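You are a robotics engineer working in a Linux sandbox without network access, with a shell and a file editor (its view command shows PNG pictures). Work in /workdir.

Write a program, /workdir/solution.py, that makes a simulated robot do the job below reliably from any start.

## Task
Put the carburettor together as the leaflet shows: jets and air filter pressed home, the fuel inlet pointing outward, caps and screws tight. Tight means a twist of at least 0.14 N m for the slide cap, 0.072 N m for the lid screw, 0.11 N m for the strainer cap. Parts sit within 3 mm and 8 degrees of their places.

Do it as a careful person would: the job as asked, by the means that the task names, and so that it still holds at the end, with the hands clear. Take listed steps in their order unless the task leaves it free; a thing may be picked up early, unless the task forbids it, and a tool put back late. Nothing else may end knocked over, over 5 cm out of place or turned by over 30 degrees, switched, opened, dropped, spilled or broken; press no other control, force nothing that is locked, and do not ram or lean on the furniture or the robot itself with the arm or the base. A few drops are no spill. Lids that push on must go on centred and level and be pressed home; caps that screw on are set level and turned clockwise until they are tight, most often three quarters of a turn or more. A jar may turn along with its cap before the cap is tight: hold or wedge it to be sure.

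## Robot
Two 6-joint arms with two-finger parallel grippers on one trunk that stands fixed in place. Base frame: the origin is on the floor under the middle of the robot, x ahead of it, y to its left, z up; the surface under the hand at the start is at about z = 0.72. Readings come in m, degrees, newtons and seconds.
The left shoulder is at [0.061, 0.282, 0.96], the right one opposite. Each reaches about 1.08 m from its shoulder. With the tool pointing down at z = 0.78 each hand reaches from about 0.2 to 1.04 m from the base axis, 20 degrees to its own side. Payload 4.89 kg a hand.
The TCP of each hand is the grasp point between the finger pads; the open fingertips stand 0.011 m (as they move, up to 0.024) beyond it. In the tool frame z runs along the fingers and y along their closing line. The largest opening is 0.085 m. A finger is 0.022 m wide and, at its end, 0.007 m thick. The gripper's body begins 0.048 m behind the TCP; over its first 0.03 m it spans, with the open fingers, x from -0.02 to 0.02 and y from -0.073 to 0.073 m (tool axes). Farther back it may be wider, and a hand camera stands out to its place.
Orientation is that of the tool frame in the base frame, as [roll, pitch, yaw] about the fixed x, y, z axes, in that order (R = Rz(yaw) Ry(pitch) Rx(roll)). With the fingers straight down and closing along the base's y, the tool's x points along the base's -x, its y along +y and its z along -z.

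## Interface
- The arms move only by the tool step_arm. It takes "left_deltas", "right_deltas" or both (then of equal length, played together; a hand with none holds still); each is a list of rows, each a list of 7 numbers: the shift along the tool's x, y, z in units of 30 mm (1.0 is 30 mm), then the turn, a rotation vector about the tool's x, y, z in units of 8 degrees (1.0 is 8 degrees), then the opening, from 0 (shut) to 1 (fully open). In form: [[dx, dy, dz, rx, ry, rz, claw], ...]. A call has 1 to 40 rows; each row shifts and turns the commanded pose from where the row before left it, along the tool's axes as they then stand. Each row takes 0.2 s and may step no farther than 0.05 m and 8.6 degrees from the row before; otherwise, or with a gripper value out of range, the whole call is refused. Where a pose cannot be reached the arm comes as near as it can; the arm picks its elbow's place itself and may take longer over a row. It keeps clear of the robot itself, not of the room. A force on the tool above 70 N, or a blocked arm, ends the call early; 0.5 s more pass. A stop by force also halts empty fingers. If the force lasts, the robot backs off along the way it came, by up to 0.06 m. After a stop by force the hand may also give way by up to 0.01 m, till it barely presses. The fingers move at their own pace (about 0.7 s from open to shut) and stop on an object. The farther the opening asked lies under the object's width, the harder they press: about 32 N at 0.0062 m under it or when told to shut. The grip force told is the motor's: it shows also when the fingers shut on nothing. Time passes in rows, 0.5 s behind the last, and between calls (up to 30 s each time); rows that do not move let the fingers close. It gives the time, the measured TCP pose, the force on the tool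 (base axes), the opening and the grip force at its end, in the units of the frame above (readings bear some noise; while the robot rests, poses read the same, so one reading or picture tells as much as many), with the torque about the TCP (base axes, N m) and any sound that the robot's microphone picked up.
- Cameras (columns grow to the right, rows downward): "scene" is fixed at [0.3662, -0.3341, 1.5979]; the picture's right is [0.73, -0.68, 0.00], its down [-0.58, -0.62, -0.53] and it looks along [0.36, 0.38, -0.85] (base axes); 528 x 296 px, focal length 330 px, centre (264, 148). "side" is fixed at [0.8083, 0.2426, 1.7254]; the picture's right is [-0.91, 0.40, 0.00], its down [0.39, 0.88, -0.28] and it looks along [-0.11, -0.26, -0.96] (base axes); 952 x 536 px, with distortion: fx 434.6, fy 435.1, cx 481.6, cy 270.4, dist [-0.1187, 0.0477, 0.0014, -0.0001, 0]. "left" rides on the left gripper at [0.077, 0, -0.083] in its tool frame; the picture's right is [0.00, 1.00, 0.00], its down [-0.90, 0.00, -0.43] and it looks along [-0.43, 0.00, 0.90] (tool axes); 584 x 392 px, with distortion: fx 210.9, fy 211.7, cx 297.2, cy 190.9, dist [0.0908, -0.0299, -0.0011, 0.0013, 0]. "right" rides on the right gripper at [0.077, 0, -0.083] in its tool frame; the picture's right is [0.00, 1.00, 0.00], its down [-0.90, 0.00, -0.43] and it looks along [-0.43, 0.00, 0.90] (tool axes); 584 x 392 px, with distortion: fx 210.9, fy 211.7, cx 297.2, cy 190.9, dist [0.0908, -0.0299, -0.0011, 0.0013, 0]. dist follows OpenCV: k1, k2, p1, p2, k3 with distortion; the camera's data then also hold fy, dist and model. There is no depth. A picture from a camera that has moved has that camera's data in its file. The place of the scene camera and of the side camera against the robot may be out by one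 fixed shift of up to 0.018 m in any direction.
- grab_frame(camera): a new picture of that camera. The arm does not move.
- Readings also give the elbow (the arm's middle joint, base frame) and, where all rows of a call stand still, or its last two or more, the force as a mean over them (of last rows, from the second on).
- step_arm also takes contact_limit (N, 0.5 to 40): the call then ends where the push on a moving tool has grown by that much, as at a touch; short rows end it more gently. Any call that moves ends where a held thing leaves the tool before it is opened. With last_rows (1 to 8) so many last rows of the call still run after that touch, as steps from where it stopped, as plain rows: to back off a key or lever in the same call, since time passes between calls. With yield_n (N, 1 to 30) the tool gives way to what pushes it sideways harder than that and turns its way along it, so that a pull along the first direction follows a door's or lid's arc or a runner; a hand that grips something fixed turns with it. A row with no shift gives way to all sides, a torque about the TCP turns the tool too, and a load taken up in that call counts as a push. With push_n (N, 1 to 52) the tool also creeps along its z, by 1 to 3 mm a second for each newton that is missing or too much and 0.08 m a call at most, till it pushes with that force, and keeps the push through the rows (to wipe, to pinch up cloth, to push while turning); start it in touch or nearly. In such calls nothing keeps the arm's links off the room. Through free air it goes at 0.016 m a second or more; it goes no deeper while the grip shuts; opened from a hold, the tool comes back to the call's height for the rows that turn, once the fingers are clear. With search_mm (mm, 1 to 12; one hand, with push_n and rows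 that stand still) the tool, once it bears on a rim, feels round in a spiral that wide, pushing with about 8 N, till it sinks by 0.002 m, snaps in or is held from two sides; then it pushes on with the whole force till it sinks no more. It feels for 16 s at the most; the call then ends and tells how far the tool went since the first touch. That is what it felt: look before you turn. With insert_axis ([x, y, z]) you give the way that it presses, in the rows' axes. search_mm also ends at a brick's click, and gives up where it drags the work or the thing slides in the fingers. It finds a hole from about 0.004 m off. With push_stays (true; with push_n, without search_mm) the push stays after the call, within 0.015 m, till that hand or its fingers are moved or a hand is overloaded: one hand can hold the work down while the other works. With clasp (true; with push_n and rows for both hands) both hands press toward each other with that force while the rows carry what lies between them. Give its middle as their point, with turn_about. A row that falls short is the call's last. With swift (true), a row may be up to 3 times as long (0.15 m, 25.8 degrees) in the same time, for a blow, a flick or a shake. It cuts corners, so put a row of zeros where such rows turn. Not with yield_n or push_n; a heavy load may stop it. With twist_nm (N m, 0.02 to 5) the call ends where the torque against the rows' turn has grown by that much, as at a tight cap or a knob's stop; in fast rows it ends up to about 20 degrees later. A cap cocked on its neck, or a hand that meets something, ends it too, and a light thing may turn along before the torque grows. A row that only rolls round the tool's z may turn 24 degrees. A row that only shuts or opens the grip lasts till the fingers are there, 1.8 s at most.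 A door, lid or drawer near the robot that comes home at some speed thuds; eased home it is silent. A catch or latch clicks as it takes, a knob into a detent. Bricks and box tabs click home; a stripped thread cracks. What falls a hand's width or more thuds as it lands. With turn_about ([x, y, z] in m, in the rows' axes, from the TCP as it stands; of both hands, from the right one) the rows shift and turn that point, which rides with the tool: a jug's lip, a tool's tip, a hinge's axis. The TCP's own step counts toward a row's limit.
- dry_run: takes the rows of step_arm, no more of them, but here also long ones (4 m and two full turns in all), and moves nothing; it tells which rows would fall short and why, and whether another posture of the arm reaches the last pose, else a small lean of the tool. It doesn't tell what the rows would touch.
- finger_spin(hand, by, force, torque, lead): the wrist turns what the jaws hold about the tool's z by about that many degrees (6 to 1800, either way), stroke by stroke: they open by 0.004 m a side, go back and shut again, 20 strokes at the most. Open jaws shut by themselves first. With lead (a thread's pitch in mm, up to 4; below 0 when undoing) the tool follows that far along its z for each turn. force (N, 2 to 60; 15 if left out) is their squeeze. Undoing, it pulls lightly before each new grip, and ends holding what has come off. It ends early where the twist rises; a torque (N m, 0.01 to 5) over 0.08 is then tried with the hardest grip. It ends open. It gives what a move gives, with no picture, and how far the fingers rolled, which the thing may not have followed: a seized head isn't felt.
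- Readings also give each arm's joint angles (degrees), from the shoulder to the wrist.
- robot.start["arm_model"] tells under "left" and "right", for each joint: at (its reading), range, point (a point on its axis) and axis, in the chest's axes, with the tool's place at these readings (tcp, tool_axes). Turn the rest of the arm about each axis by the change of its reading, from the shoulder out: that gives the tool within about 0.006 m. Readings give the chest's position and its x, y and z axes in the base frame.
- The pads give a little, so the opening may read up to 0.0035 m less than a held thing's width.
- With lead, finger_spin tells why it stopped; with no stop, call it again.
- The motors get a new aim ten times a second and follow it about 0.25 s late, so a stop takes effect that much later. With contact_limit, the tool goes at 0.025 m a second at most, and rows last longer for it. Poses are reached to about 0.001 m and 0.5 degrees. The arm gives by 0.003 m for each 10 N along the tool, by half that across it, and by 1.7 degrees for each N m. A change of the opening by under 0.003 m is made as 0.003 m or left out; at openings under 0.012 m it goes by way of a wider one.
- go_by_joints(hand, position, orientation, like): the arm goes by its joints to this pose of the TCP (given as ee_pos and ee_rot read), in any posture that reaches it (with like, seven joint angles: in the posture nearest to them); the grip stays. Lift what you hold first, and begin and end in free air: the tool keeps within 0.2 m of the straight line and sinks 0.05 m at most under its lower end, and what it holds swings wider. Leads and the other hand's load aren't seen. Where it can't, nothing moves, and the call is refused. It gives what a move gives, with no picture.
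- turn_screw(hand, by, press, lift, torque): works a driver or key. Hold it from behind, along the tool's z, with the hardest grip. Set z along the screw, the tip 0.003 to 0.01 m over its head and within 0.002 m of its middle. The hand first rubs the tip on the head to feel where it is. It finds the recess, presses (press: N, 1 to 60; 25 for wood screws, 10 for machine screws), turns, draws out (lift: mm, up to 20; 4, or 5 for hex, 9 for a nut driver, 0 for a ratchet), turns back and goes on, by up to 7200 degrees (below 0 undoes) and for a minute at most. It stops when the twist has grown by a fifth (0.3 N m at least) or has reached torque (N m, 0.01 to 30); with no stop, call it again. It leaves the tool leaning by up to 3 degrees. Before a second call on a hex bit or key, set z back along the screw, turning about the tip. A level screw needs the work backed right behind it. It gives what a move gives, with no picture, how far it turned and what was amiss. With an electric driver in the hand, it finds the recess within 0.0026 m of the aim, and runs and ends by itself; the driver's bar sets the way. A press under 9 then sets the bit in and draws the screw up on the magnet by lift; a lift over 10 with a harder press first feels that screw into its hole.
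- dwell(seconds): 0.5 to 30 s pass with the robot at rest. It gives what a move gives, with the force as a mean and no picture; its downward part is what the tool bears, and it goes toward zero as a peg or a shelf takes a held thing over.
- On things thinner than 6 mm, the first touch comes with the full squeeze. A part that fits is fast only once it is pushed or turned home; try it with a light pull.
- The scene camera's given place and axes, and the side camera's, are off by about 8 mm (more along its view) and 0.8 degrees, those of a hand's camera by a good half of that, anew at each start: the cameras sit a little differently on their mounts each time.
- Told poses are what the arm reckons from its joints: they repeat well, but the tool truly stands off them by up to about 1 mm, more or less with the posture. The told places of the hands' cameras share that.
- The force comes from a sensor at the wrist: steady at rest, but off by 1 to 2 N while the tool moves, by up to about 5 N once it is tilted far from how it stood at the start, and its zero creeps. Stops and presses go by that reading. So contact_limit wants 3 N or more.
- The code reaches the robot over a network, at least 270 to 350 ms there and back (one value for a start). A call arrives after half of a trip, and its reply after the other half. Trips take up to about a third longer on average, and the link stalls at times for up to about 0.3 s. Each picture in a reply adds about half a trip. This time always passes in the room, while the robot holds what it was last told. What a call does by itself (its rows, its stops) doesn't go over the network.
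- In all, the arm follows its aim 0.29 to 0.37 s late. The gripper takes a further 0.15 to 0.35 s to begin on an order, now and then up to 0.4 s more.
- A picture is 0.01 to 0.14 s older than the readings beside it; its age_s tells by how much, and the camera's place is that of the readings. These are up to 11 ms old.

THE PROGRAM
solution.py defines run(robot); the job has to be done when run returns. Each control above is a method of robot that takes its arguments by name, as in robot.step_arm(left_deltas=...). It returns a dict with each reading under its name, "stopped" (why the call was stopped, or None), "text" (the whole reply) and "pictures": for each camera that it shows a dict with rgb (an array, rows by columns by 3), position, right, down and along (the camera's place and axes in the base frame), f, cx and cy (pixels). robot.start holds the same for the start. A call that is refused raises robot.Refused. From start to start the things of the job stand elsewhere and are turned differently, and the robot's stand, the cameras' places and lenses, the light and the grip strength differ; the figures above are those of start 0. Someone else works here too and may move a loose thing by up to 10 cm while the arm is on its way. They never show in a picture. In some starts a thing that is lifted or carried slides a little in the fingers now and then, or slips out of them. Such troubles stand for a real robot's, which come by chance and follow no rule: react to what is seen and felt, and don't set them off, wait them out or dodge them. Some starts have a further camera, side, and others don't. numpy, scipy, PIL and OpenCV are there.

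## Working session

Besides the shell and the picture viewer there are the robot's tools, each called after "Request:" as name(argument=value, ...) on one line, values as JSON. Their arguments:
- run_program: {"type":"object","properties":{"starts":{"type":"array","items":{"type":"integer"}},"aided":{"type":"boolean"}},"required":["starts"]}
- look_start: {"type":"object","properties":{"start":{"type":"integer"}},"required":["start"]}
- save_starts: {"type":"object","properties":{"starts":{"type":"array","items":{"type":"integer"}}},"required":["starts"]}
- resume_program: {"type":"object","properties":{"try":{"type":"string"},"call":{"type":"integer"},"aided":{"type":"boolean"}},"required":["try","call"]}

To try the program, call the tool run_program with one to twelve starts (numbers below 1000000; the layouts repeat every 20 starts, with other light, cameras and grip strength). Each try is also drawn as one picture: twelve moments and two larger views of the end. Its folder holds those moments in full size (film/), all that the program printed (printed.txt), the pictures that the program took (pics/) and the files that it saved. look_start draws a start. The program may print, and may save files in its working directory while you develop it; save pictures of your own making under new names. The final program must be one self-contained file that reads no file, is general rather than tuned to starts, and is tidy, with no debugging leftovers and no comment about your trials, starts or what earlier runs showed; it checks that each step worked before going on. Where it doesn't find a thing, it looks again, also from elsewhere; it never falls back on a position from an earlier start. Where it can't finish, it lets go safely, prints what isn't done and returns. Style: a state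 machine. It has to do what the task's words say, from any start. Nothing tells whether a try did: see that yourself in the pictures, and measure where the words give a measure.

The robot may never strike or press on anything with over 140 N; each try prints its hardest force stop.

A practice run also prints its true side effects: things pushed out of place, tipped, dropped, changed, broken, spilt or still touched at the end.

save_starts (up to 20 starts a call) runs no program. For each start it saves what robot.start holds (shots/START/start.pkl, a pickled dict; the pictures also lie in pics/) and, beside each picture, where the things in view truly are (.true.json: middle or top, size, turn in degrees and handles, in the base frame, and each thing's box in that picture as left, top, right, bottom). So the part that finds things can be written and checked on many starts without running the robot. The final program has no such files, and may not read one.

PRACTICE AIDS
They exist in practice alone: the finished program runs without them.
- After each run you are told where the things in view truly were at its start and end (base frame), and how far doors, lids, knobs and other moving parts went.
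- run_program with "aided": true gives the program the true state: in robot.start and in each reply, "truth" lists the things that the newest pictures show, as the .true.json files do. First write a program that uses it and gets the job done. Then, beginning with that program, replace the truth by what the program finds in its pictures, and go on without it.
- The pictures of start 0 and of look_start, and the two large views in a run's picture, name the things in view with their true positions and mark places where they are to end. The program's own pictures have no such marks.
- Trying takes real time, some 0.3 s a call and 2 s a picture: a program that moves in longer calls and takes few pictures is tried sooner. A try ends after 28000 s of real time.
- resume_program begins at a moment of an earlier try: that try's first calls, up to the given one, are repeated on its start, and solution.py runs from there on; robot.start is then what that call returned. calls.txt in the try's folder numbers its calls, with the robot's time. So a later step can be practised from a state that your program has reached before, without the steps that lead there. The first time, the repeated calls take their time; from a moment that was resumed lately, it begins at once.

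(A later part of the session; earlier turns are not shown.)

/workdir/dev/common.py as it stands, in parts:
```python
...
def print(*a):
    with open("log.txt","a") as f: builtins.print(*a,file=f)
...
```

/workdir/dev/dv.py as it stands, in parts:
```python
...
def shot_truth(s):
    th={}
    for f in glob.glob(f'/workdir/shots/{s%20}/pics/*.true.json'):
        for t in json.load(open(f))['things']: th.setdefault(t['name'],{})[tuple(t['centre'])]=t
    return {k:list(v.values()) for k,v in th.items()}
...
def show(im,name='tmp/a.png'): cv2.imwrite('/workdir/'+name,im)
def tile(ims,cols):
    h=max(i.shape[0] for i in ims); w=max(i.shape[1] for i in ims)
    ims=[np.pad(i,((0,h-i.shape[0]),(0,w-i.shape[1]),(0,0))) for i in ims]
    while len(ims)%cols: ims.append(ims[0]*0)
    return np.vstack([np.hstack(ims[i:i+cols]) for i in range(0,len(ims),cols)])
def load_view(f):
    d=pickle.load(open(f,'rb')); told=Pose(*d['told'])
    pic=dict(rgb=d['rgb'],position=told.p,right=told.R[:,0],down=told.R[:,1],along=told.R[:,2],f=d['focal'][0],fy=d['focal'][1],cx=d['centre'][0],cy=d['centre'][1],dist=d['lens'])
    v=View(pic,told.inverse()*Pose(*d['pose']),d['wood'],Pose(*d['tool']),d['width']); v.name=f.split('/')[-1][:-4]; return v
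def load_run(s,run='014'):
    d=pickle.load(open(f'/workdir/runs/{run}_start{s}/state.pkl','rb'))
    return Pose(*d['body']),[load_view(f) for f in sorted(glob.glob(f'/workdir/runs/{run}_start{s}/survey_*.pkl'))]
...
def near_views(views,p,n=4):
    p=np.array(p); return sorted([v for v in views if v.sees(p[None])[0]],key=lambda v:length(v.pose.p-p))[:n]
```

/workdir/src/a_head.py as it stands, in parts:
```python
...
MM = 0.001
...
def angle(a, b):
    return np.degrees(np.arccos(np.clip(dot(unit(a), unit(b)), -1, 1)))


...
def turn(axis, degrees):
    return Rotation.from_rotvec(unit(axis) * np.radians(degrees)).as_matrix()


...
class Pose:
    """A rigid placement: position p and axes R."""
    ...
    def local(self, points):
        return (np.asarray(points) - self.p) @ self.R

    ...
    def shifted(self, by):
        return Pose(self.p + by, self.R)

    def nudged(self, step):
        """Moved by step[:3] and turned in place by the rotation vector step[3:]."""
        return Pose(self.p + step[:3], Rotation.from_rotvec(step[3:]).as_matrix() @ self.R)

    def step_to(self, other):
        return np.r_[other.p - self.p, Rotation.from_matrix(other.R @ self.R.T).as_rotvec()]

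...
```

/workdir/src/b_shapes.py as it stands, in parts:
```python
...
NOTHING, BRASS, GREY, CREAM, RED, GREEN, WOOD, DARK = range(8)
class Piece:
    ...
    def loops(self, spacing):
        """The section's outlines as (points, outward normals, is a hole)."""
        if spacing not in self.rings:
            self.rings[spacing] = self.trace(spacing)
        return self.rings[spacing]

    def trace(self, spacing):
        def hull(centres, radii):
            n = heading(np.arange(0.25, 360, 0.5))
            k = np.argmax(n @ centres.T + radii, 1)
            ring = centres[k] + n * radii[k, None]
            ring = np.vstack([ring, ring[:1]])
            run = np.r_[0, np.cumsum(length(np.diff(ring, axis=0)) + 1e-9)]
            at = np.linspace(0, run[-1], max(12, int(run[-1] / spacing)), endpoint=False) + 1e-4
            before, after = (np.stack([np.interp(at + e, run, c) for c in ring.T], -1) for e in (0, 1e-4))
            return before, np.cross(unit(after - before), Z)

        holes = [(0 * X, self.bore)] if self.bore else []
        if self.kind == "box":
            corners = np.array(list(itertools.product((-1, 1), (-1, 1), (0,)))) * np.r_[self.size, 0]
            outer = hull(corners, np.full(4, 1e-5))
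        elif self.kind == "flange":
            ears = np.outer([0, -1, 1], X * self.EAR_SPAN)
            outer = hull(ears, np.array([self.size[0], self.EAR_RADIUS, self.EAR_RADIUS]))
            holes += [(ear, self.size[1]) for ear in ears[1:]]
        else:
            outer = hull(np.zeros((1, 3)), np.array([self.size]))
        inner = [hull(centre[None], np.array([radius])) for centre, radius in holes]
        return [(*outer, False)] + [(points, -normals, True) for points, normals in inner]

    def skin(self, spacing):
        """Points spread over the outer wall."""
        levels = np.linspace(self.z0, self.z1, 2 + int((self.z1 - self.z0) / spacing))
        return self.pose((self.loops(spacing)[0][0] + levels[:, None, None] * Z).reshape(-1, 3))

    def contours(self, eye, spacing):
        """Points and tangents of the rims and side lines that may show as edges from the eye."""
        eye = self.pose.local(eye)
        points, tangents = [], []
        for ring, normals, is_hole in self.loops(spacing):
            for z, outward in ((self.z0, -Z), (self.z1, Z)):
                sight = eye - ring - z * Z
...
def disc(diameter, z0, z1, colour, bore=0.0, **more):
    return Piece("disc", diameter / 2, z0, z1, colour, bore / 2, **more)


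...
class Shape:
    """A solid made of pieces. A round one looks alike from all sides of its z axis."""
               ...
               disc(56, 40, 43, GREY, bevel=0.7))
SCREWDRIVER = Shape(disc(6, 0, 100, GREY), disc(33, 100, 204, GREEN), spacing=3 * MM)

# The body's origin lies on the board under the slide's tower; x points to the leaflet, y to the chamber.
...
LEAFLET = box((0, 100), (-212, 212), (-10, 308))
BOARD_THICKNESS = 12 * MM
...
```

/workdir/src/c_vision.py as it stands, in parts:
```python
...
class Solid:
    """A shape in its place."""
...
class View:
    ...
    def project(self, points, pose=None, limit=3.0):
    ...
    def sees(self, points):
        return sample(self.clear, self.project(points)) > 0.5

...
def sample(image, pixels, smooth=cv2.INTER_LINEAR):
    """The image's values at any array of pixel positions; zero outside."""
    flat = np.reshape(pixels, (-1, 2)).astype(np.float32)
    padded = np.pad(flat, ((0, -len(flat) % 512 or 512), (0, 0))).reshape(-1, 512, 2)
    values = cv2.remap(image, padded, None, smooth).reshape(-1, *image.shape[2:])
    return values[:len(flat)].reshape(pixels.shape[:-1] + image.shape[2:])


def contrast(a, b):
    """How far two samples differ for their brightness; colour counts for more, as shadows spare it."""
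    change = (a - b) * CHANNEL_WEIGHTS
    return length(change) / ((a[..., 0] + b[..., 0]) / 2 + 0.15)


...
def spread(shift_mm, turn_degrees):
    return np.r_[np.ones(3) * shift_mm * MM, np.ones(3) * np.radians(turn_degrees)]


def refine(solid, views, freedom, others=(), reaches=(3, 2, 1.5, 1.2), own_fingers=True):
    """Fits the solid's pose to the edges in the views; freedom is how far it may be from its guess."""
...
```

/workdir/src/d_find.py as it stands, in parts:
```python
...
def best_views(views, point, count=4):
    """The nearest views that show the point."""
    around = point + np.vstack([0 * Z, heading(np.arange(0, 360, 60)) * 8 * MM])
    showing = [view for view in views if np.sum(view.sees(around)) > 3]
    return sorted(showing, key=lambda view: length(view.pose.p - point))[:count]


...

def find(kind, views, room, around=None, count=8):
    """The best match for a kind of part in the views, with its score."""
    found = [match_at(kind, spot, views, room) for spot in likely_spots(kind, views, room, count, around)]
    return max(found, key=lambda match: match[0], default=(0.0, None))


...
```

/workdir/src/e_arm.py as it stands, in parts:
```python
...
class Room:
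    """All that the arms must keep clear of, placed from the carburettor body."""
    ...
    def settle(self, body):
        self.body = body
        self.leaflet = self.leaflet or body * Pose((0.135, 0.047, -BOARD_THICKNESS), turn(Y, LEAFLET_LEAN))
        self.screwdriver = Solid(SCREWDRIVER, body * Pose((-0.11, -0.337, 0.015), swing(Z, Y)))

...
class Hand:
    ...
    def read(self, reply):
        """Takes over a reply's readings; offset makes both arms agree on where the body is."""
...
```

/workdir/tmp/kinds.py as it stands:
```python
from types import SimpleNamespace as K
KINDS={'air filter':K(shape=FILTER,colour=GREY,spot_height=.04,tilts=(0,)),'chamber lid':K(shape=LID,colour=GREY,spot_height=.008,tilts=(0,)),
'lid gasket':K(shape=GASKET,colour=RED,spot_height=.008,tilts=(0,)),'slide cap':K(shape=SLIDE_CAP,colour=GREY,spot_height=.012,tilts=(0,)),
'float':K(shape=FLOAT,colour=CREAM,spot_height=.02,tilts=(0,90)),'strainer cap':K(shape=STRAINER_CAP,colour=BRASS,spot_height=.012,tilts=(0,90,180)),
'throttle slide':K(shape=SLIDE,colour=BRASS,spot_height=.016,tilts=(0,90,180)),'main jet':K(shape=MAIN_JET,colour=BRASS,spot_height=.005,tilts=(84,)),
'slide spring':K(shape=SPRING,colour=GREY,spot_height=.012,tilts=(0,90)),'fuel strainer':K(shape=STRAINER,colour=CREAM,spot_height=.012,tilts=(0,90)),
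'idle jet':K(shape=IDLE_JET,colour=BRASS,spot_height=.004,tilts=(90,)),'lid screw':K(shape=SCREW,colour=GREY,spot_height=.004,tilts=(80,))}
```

View /workdir/tmp/a.png

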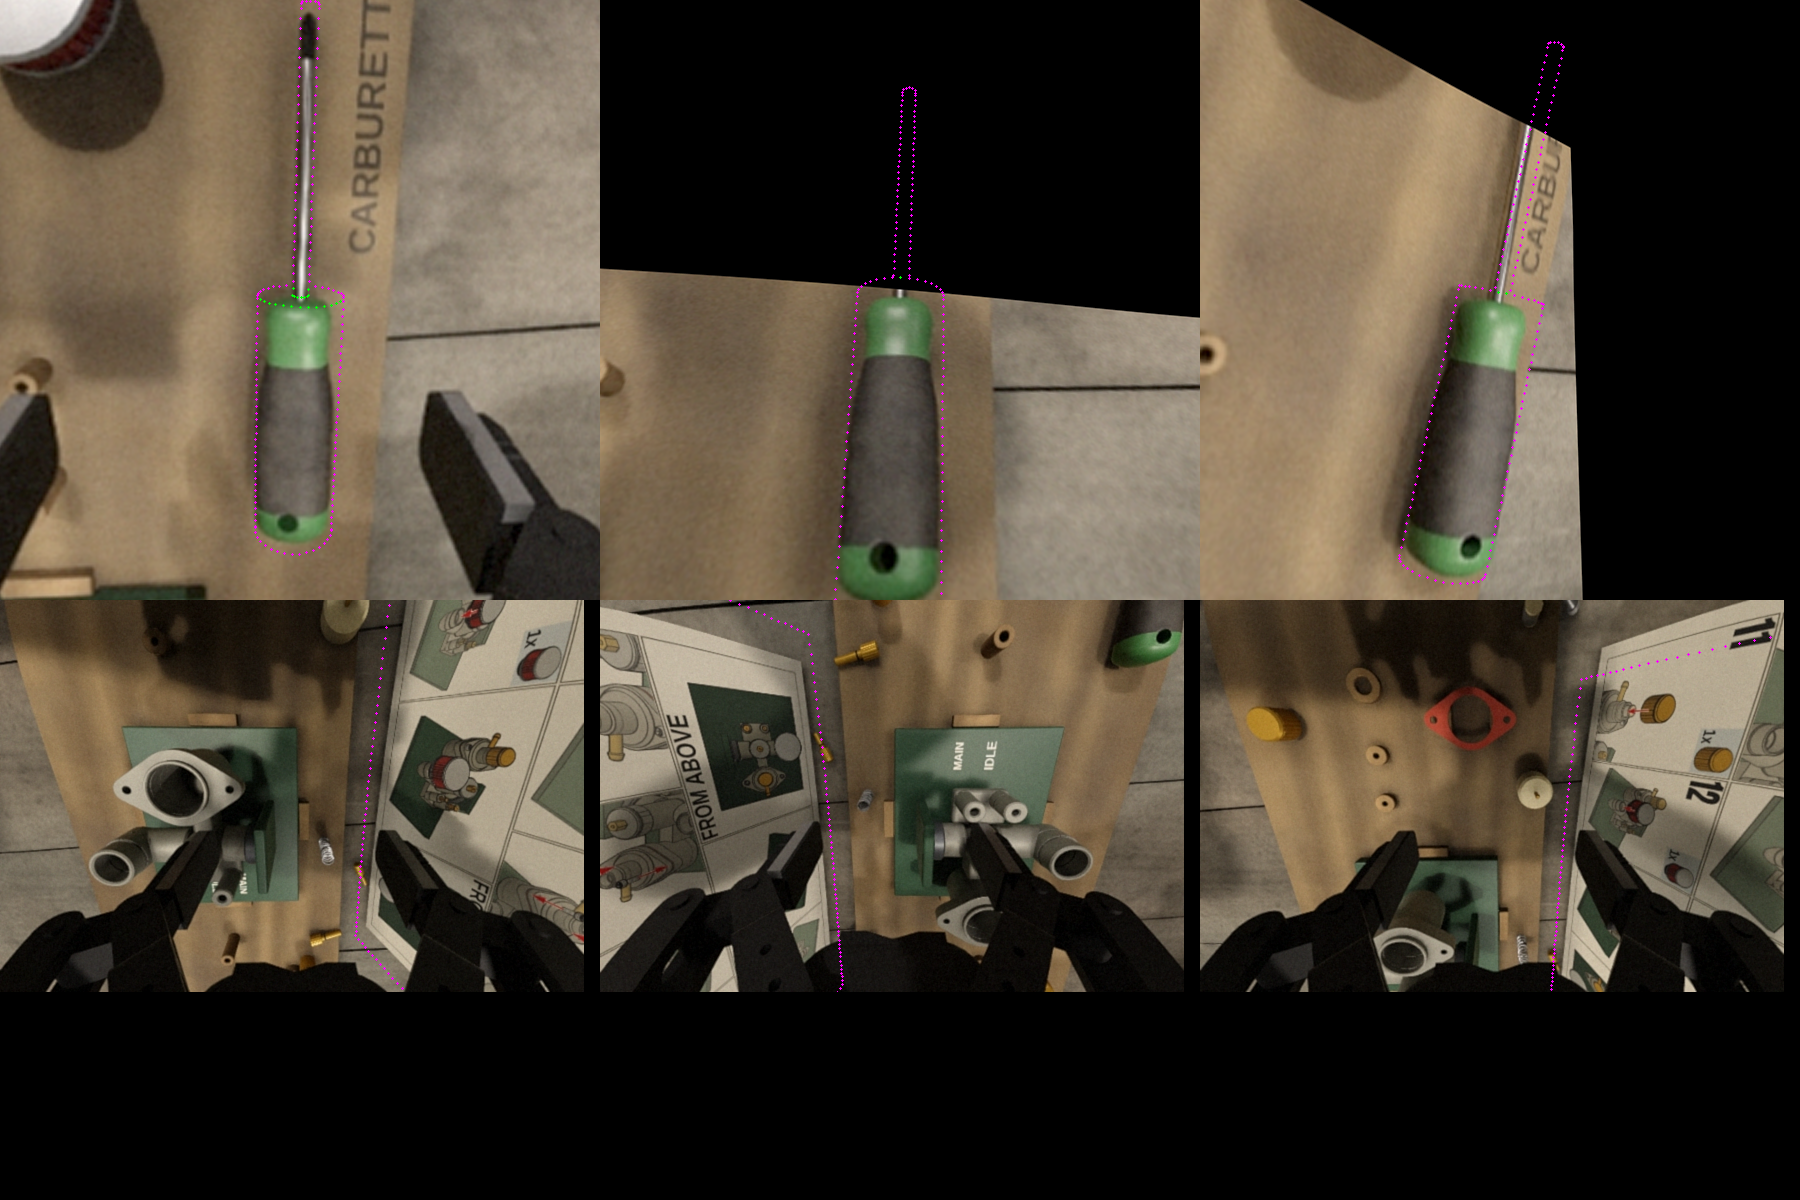

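View /workdir/tmp/b.png

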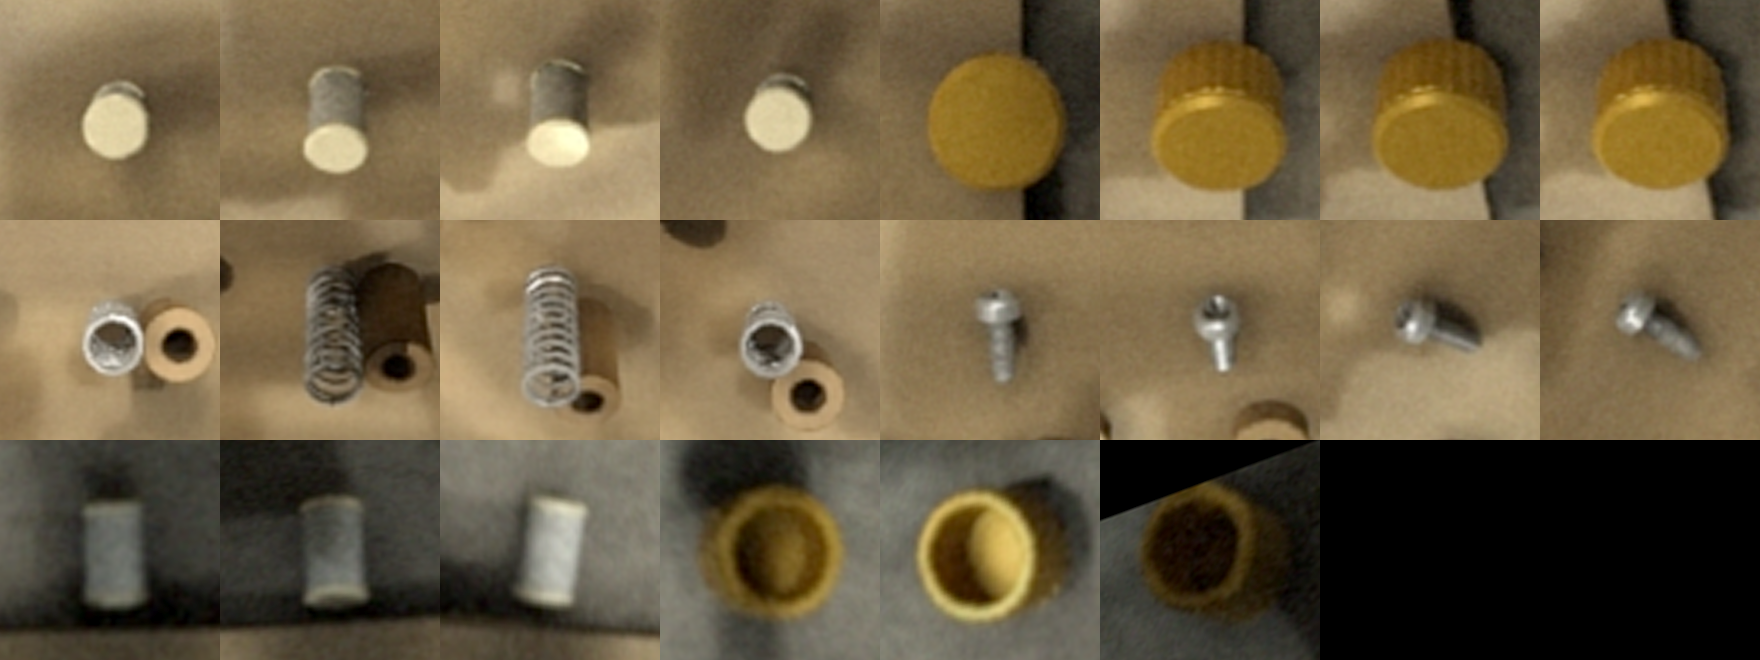

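```bash
cd /workdir && df -h . | tail -1 && du -sh runs && python3 - <<'E'
import re
p='src/b_shapes.py'; s=open(p).read()
s=s.replace('''        levels = np.linspace(self.z0, self.z1, 2 + int((self.z1 - self.z0) / spacing))
        return self.pose((self.loops(spacing)[0][0] + levels[:, None, None] * Z).reshape(-1, 3))
''','''        levels = np.linspace(self.z0, self.z1, 2 + int((self.z1 - self.z0) / spacing))
        ring = self.loops(spacing)[0][0]
        if self.kind == "box":
            ring = np.vstack([ring, self.corners()])
        return self.pose((ring + levels[:, None, None] * Z).reshape(-1, 3))

    def corners(self):
        return np.array(list(itertools.product((-1, 1), (-1, 1), (0,)))) * np.r_[self.size, 0]
''')
s=s.replace('''            corners = np.array(list(itertools.product((-1, 1), (-1, 1), (0,)))) * np.r_[self.size, 0]
            outer = hull(corners, np.full(4, 1e-5))
''','''            outer = hull(self.corners(), np.full(4, 1e-5))
''')
s=s.replace('''SCREWDRIVER = Shape(disc(6, 0, 100, GREY), disc(33, 100, 204, GREEN), spacing=3 * MM)
''','''SCREWDRIVER = Shape(disc(4.6, 0, 18, DARK, bevel=2.2), disc(5, 16, 102, GREY), disc(24.5, 101, 128, GREEN, bevel=4),
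                    disc(27, 127, 140, DARK), disc(30, 140, 153, DARK), disc(32, 153, 189, DARK),
                    disc(32, 180, 204, GREEN, bevel=9), spacing=2 * MM)
''')
open(p,'w').write(s)
p='src/d_find.py'; s=open(p).read()
s=s.replace('''def find(kind,''','''def openness(solid, views):
    """Above zero where the views show the rim of the solid's bore, below zero where they ought to but do not."""
    piece, evidence = solid.shape.pieces[0], 0.0
    ring, normals, _ = piece.loops(MM)[1]
    outward = solid.pose.axis * (1 if piece.mouths[0] == piece.z1 else -1)
    points = solid.pose(ring + piece.mouths[0] * Z)
    for view in views:
        if angle(outward, view.pose.p - points[0]) < 70 and view.sees(points).all():
            pixels, across = view.across(points, normals @ solid.pose.R.T)
            steps = [sample(view.soft, pixels + k * across) for k in (-2, -1, 0, 1, 2)]
            evidence += np.median(np.max([contrast(a, b) for a, b in zip(steps, steps[2:])], 0)) - 0.09
    return evidence


def find_leaflet(views, guess):
    """Slides and turns the leaflet on the bench until its foot and sides lie on the steps in brightness."""
    def merit(pose, rim, inward):
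        inner, outer = pose(rim + 2 * MM * inward), pose(rim - 2 * MM * inward)
        total = 0.0
        for view in views:
            pixels = view.project(np.stack([inner, outer]))
            light, seen = sample(view.soft, pixels)[..., 0] + 0.05, sample(view.clear, pixels).min(0)
            total += np.sum(seen * np.clip(np.log(light[0] / light[1]), -0.1, 0.4))
        return total

    half = LEAFLET.size[1]
    foot = np.linspace(-0.7 * half * Y, 0.7 * half * Y, 40)
    sides = np.vstack([np.linspace(0.01 * Z, 0.2 * Z, 20) + side * half * Y for side in (-1, 1)])
    for shift, degrees in ((3 * MM, 1.0), (0.5 * MM, 0.2)):
        guess = max((guess.nudged(np.r_[i * shift, 0, 0, 0, 0, np.radians(j * degrees)])
                     for i in range(-8, 14) for j in range(-7, 8)), key=lambda pose: merit(pose, foot, Z))
    return max((guess.shifted(guess.R[:, 1] * shift) for shift in np.arange(-0.08, 0.08, 2 * MM)),
               key=lambda pose: merit(pose, sides, -np.sign(sides) * Y))


def find(kind,''')
open(p,'w').write(s)
E
cat > tmp/t3.py <<'E'
exec(open('dev/dv.py').read()); exec(open('tmp/kinds.py').read())
ims=[]
for s in (1,3,4,10,12,17):
    B,V=load_run(s); room=Room(); room.settle(B); T=shot_truth(s)
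    t=time.time(); P=find_leaflet(V,room.leaflet); print(s,B.local(P.p),np.degrees(room.leaflet.step_to(P)[5]),time.time()-t)
    for v in near_views(V,B((0.145,0.047,0)),1):
        im=v.rgb[:,:,::-1].copy()
        for a,b in [((0,-.21,0),(0,.21,0)),((0,-.21,0),(0,-.21,.306)),((0,.21,0),(0,.21,.306))]:
            for p in v.project(P(np.linspace(a,b,60))): cv2.circle(im,(int(p[0]),int(p[1])),1,(255,0,255),-1)
        ims.append(im)
    for n in ('strainer cap','throttle slide'):
        k=KINDS[n]; sc,so=find(k,V,room,(np.array(T[n][0]['centre']),0.015),2)
        flip=Solid(so.shape,so.pose*Pose(2*so.shape.middle,turn(X,180)))
        W=best_views(V,so.middle)
        print('  ',n,T[n][0]['tilt'],round(angle(so.pose.axis,Z)),openness(so,W),openness(flip,W))
show(tile(ims,3))
E
python3 tmp/t3.py
```

```text
/dev/vda        252G  2.3G   79G   3% /
699M	runs
1 [ 0.1264  0.079  -0.012 ] 0.1999999999999999 1.059450626373291
   strainer cap 0 180 0.16814923 0.0
   throttle slide 0 0 1.9185824 0.0
3 [ 0.1576  0.0671 -0.012 ] -0.3999999999999999 1.0590450763702393
   strainer cap 0 180 0.4673162 0.0
   throttle slide 0 1 1.6536424 0.0
4 [ 0.1588  0.0349 -0.012 ] 1.2000000000000002 1.0485801696777344
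   strainer cap 0 178 0.23917225 0.0
   throttle slide 0 0 1.8680692 0.0
10 [ 0.1507  0.081  -0.012 ] -1.1999999999999997 1.042893409729004
   strainer cap 0 180 0.35341516 0.0
   throttle slide 0 0 1.5981338 0.0
12 [ 0.1497  0.011  -0.012 ] -1.2000000000000004 1.0479910373687744
   strainer cap 0 180 0.3512581 0.0
   throttle slide 0 1 0.49559435 0.0
17 [ 0.1495  0.0049 -0.012 ] 0.0 1.0561532974243164
   strainer cap 180 180 1.2545512 0.0
   throttle slide 0 1 1.906169 0.0
```

View /workdir/tmp/a.png

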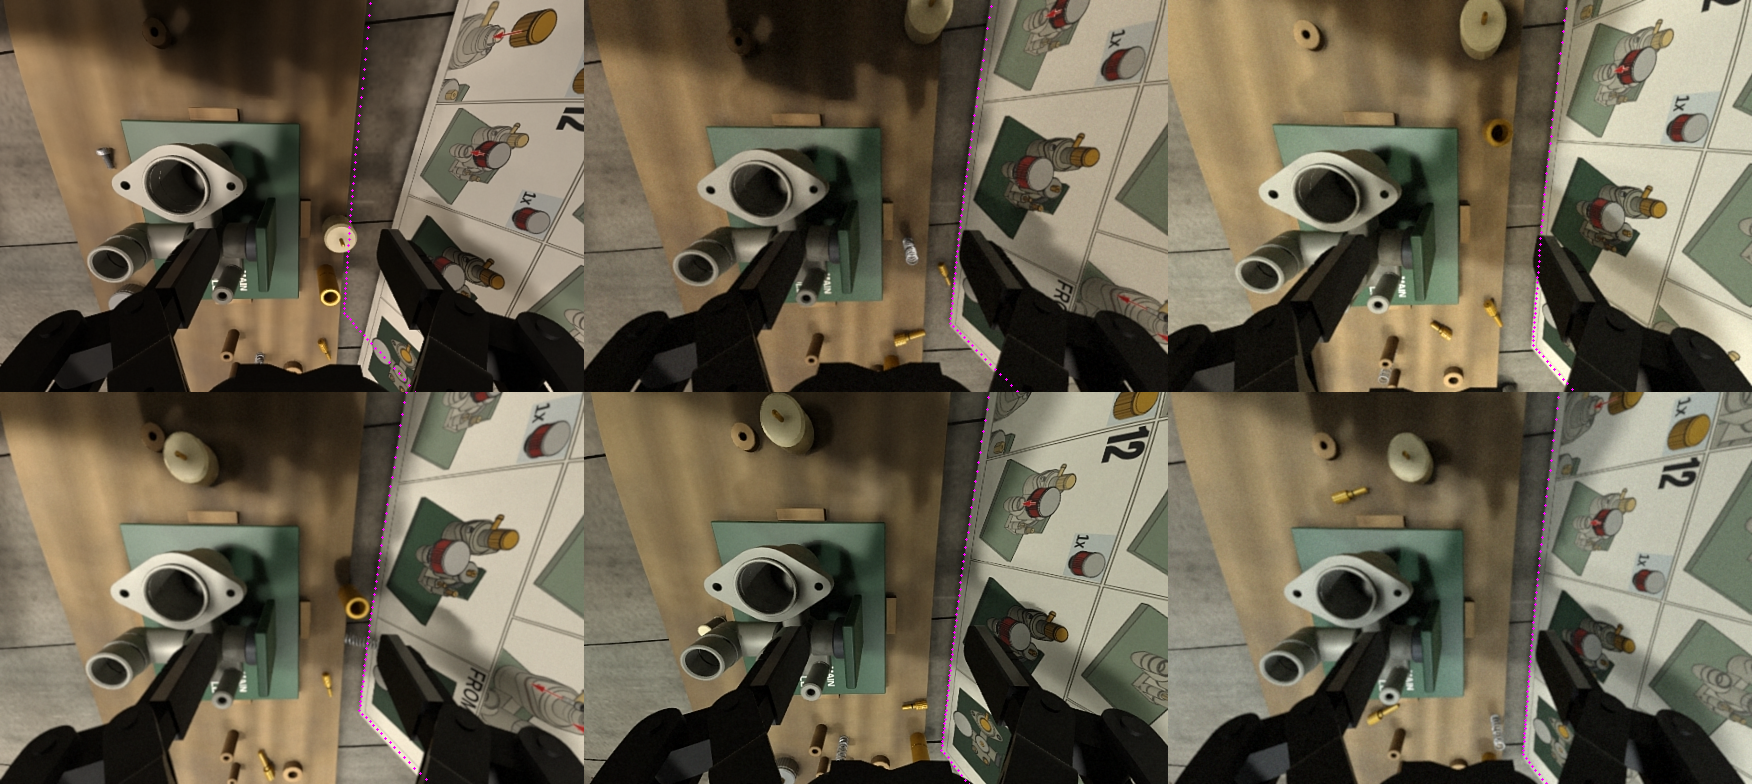

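```bash
cd /workdir && python3 - <<'E'
p='src/d_find.py'; s=open(p).read()
s=s.replace('''            steps = [sample(view.soft, pixels + k * across) for k in (-2, -1, 0, 1, 2)]
            evidence += np.median(np.max([contrast(a, b) for a, b in zip(steps, steps[2:])], 0)) - 0.09
''','''            steps = [sample(view.soft, pixels + k * across) for k in (-1.5, -0.5, 0.5, 1.5)]
            evidence += np.median(np.max([contrast(a, b) for a, b in zip(steps, steps[2:])], 0)) - 0.16
''')
s=s.replace('''        inner, outer = pose(rim + 2 * MM * inward), pose(rim - 2 * MM * inward)
        total = 0.0
        for view in views:
            pixels = view.project(np.stack([inner, outer]))
            light, seen = sample(view.soft, pixels)[..., 0] + 0.05, sample(view.clear, pixels).min(0)
            total += np.sum(seen * np.clip(np.log(light[0] / light[1]), -0.1, 0.4))
''','''        points, total = pose(np.stack([rim + step * MM * inward for step in (2, -2, -10)])), 0.0
        for view in views:
            pixels = view.project(points)
            light, seen = sample(view.soft, pixels)[..., 0] + 0.05, sample(view.clear, pixels).min(0)
            total += np.sum(seen * np.clip(np.log(light[0] / light[1:].max(0)), -0.1, 0.4))
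''')
s=s.replace('''    for shift, degrees in ((3 * MM, 1.0), (0.5 * MM, 0.2)):
        guess = max((guess.nudged(np.r_[i * shift, 0, 0, 0, 0, np.radians(j * degrees)])
                     for i in range(-8, 14) for j in range(-7, 8)), key=lambda pose: merit(pose, foot, Z))
''','''    for shift, degrees, count in ((3 * MM, 1.5, 14), (0.7 * MM, 0.3, 4)):
        guess = max((guess.nudged(np.r_[i * shift, 0, 0, 0, 0, np.radians(j * degrees)])
                     for i, j in itertools.product(range(-count, count + 1), repeat=2)),
                    key=lambda pose: merit(pose, foot, Z))
''')
open(p,'w').write(s)
p='src/e_arm.py'; s=open(p).read()
s=s.replace("Pose((0.135, 0.047, -BOARD_THICKNESS)","Pose((0.15, 0.047, -BOARD_THICKNESS)")
open(p,'w').write(s)
E
cat >> tmp/t3.py <<'E'
B,_=load_run(4); T=shot_truth(4)
for n in ('strainer cap','throttle slide'):
    V=[load_view(f'tmp/close/{n.replace(" ","_")}{k}.pkl') for k in range(4)]
    k=KINDS[n]; sc,so=find(k,V,room.__class__() if 0 else (room.settle(B) or room),(np.array(T[n][0]['centre']),0.015),2)
    so,_=refine(so,V,spread(1,1))
    print(n,[round(float(openness(so,[v])),2) for v in V])
E
python3 tmp/t3.py
```

```text
1 [ 0.1717 -0.0166 -0.012 ] -6.0 1.4414420127868652
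   strainer cap 0 180 -0.19864702 0.0
   throttle slide 0 0 1.5607857 0.0
3 [ 0.1577  0.067  -0.012 ] -0.3 1.4273269176483154
   strainer cap 0 180 0.021609426 0.0
   throttle slide 0 1 1.246306 0.0
4 [ 0.1593  0.035  -0.012 ] 1.2000000000000004 1.4255452156066895
   strainer cap 0 178 -0.121086255 0.0
   throttle slide 0 0 1.5573068 0.0
10 [ 0.1514  0.081  -0.012 ] -1.2 1.4021518230438232
   strainer cap 0 180 -0.044991456 0.0
   throttle slide 0 0 1.0923419 0.0
12 [ 0.1499  0.011  -0.012 ] -1.2000000000000006 1.410940170288086
   strainer cap 0 180 -0.059315376 0.0
   throttle slide 0 1 0.41010204 0.0
17 [ 0.15   0.003 -0.012] 0.0 1.3958384990692139
   strainer cap 180 180 0.86200464 0.0
   throttle slide 0 1 1.466435 0.0
strainer cap [-0.11, -0.08, -0.07, -0.07]
throttle slide [0.29, 0.86, 0.31, 0.27]
```

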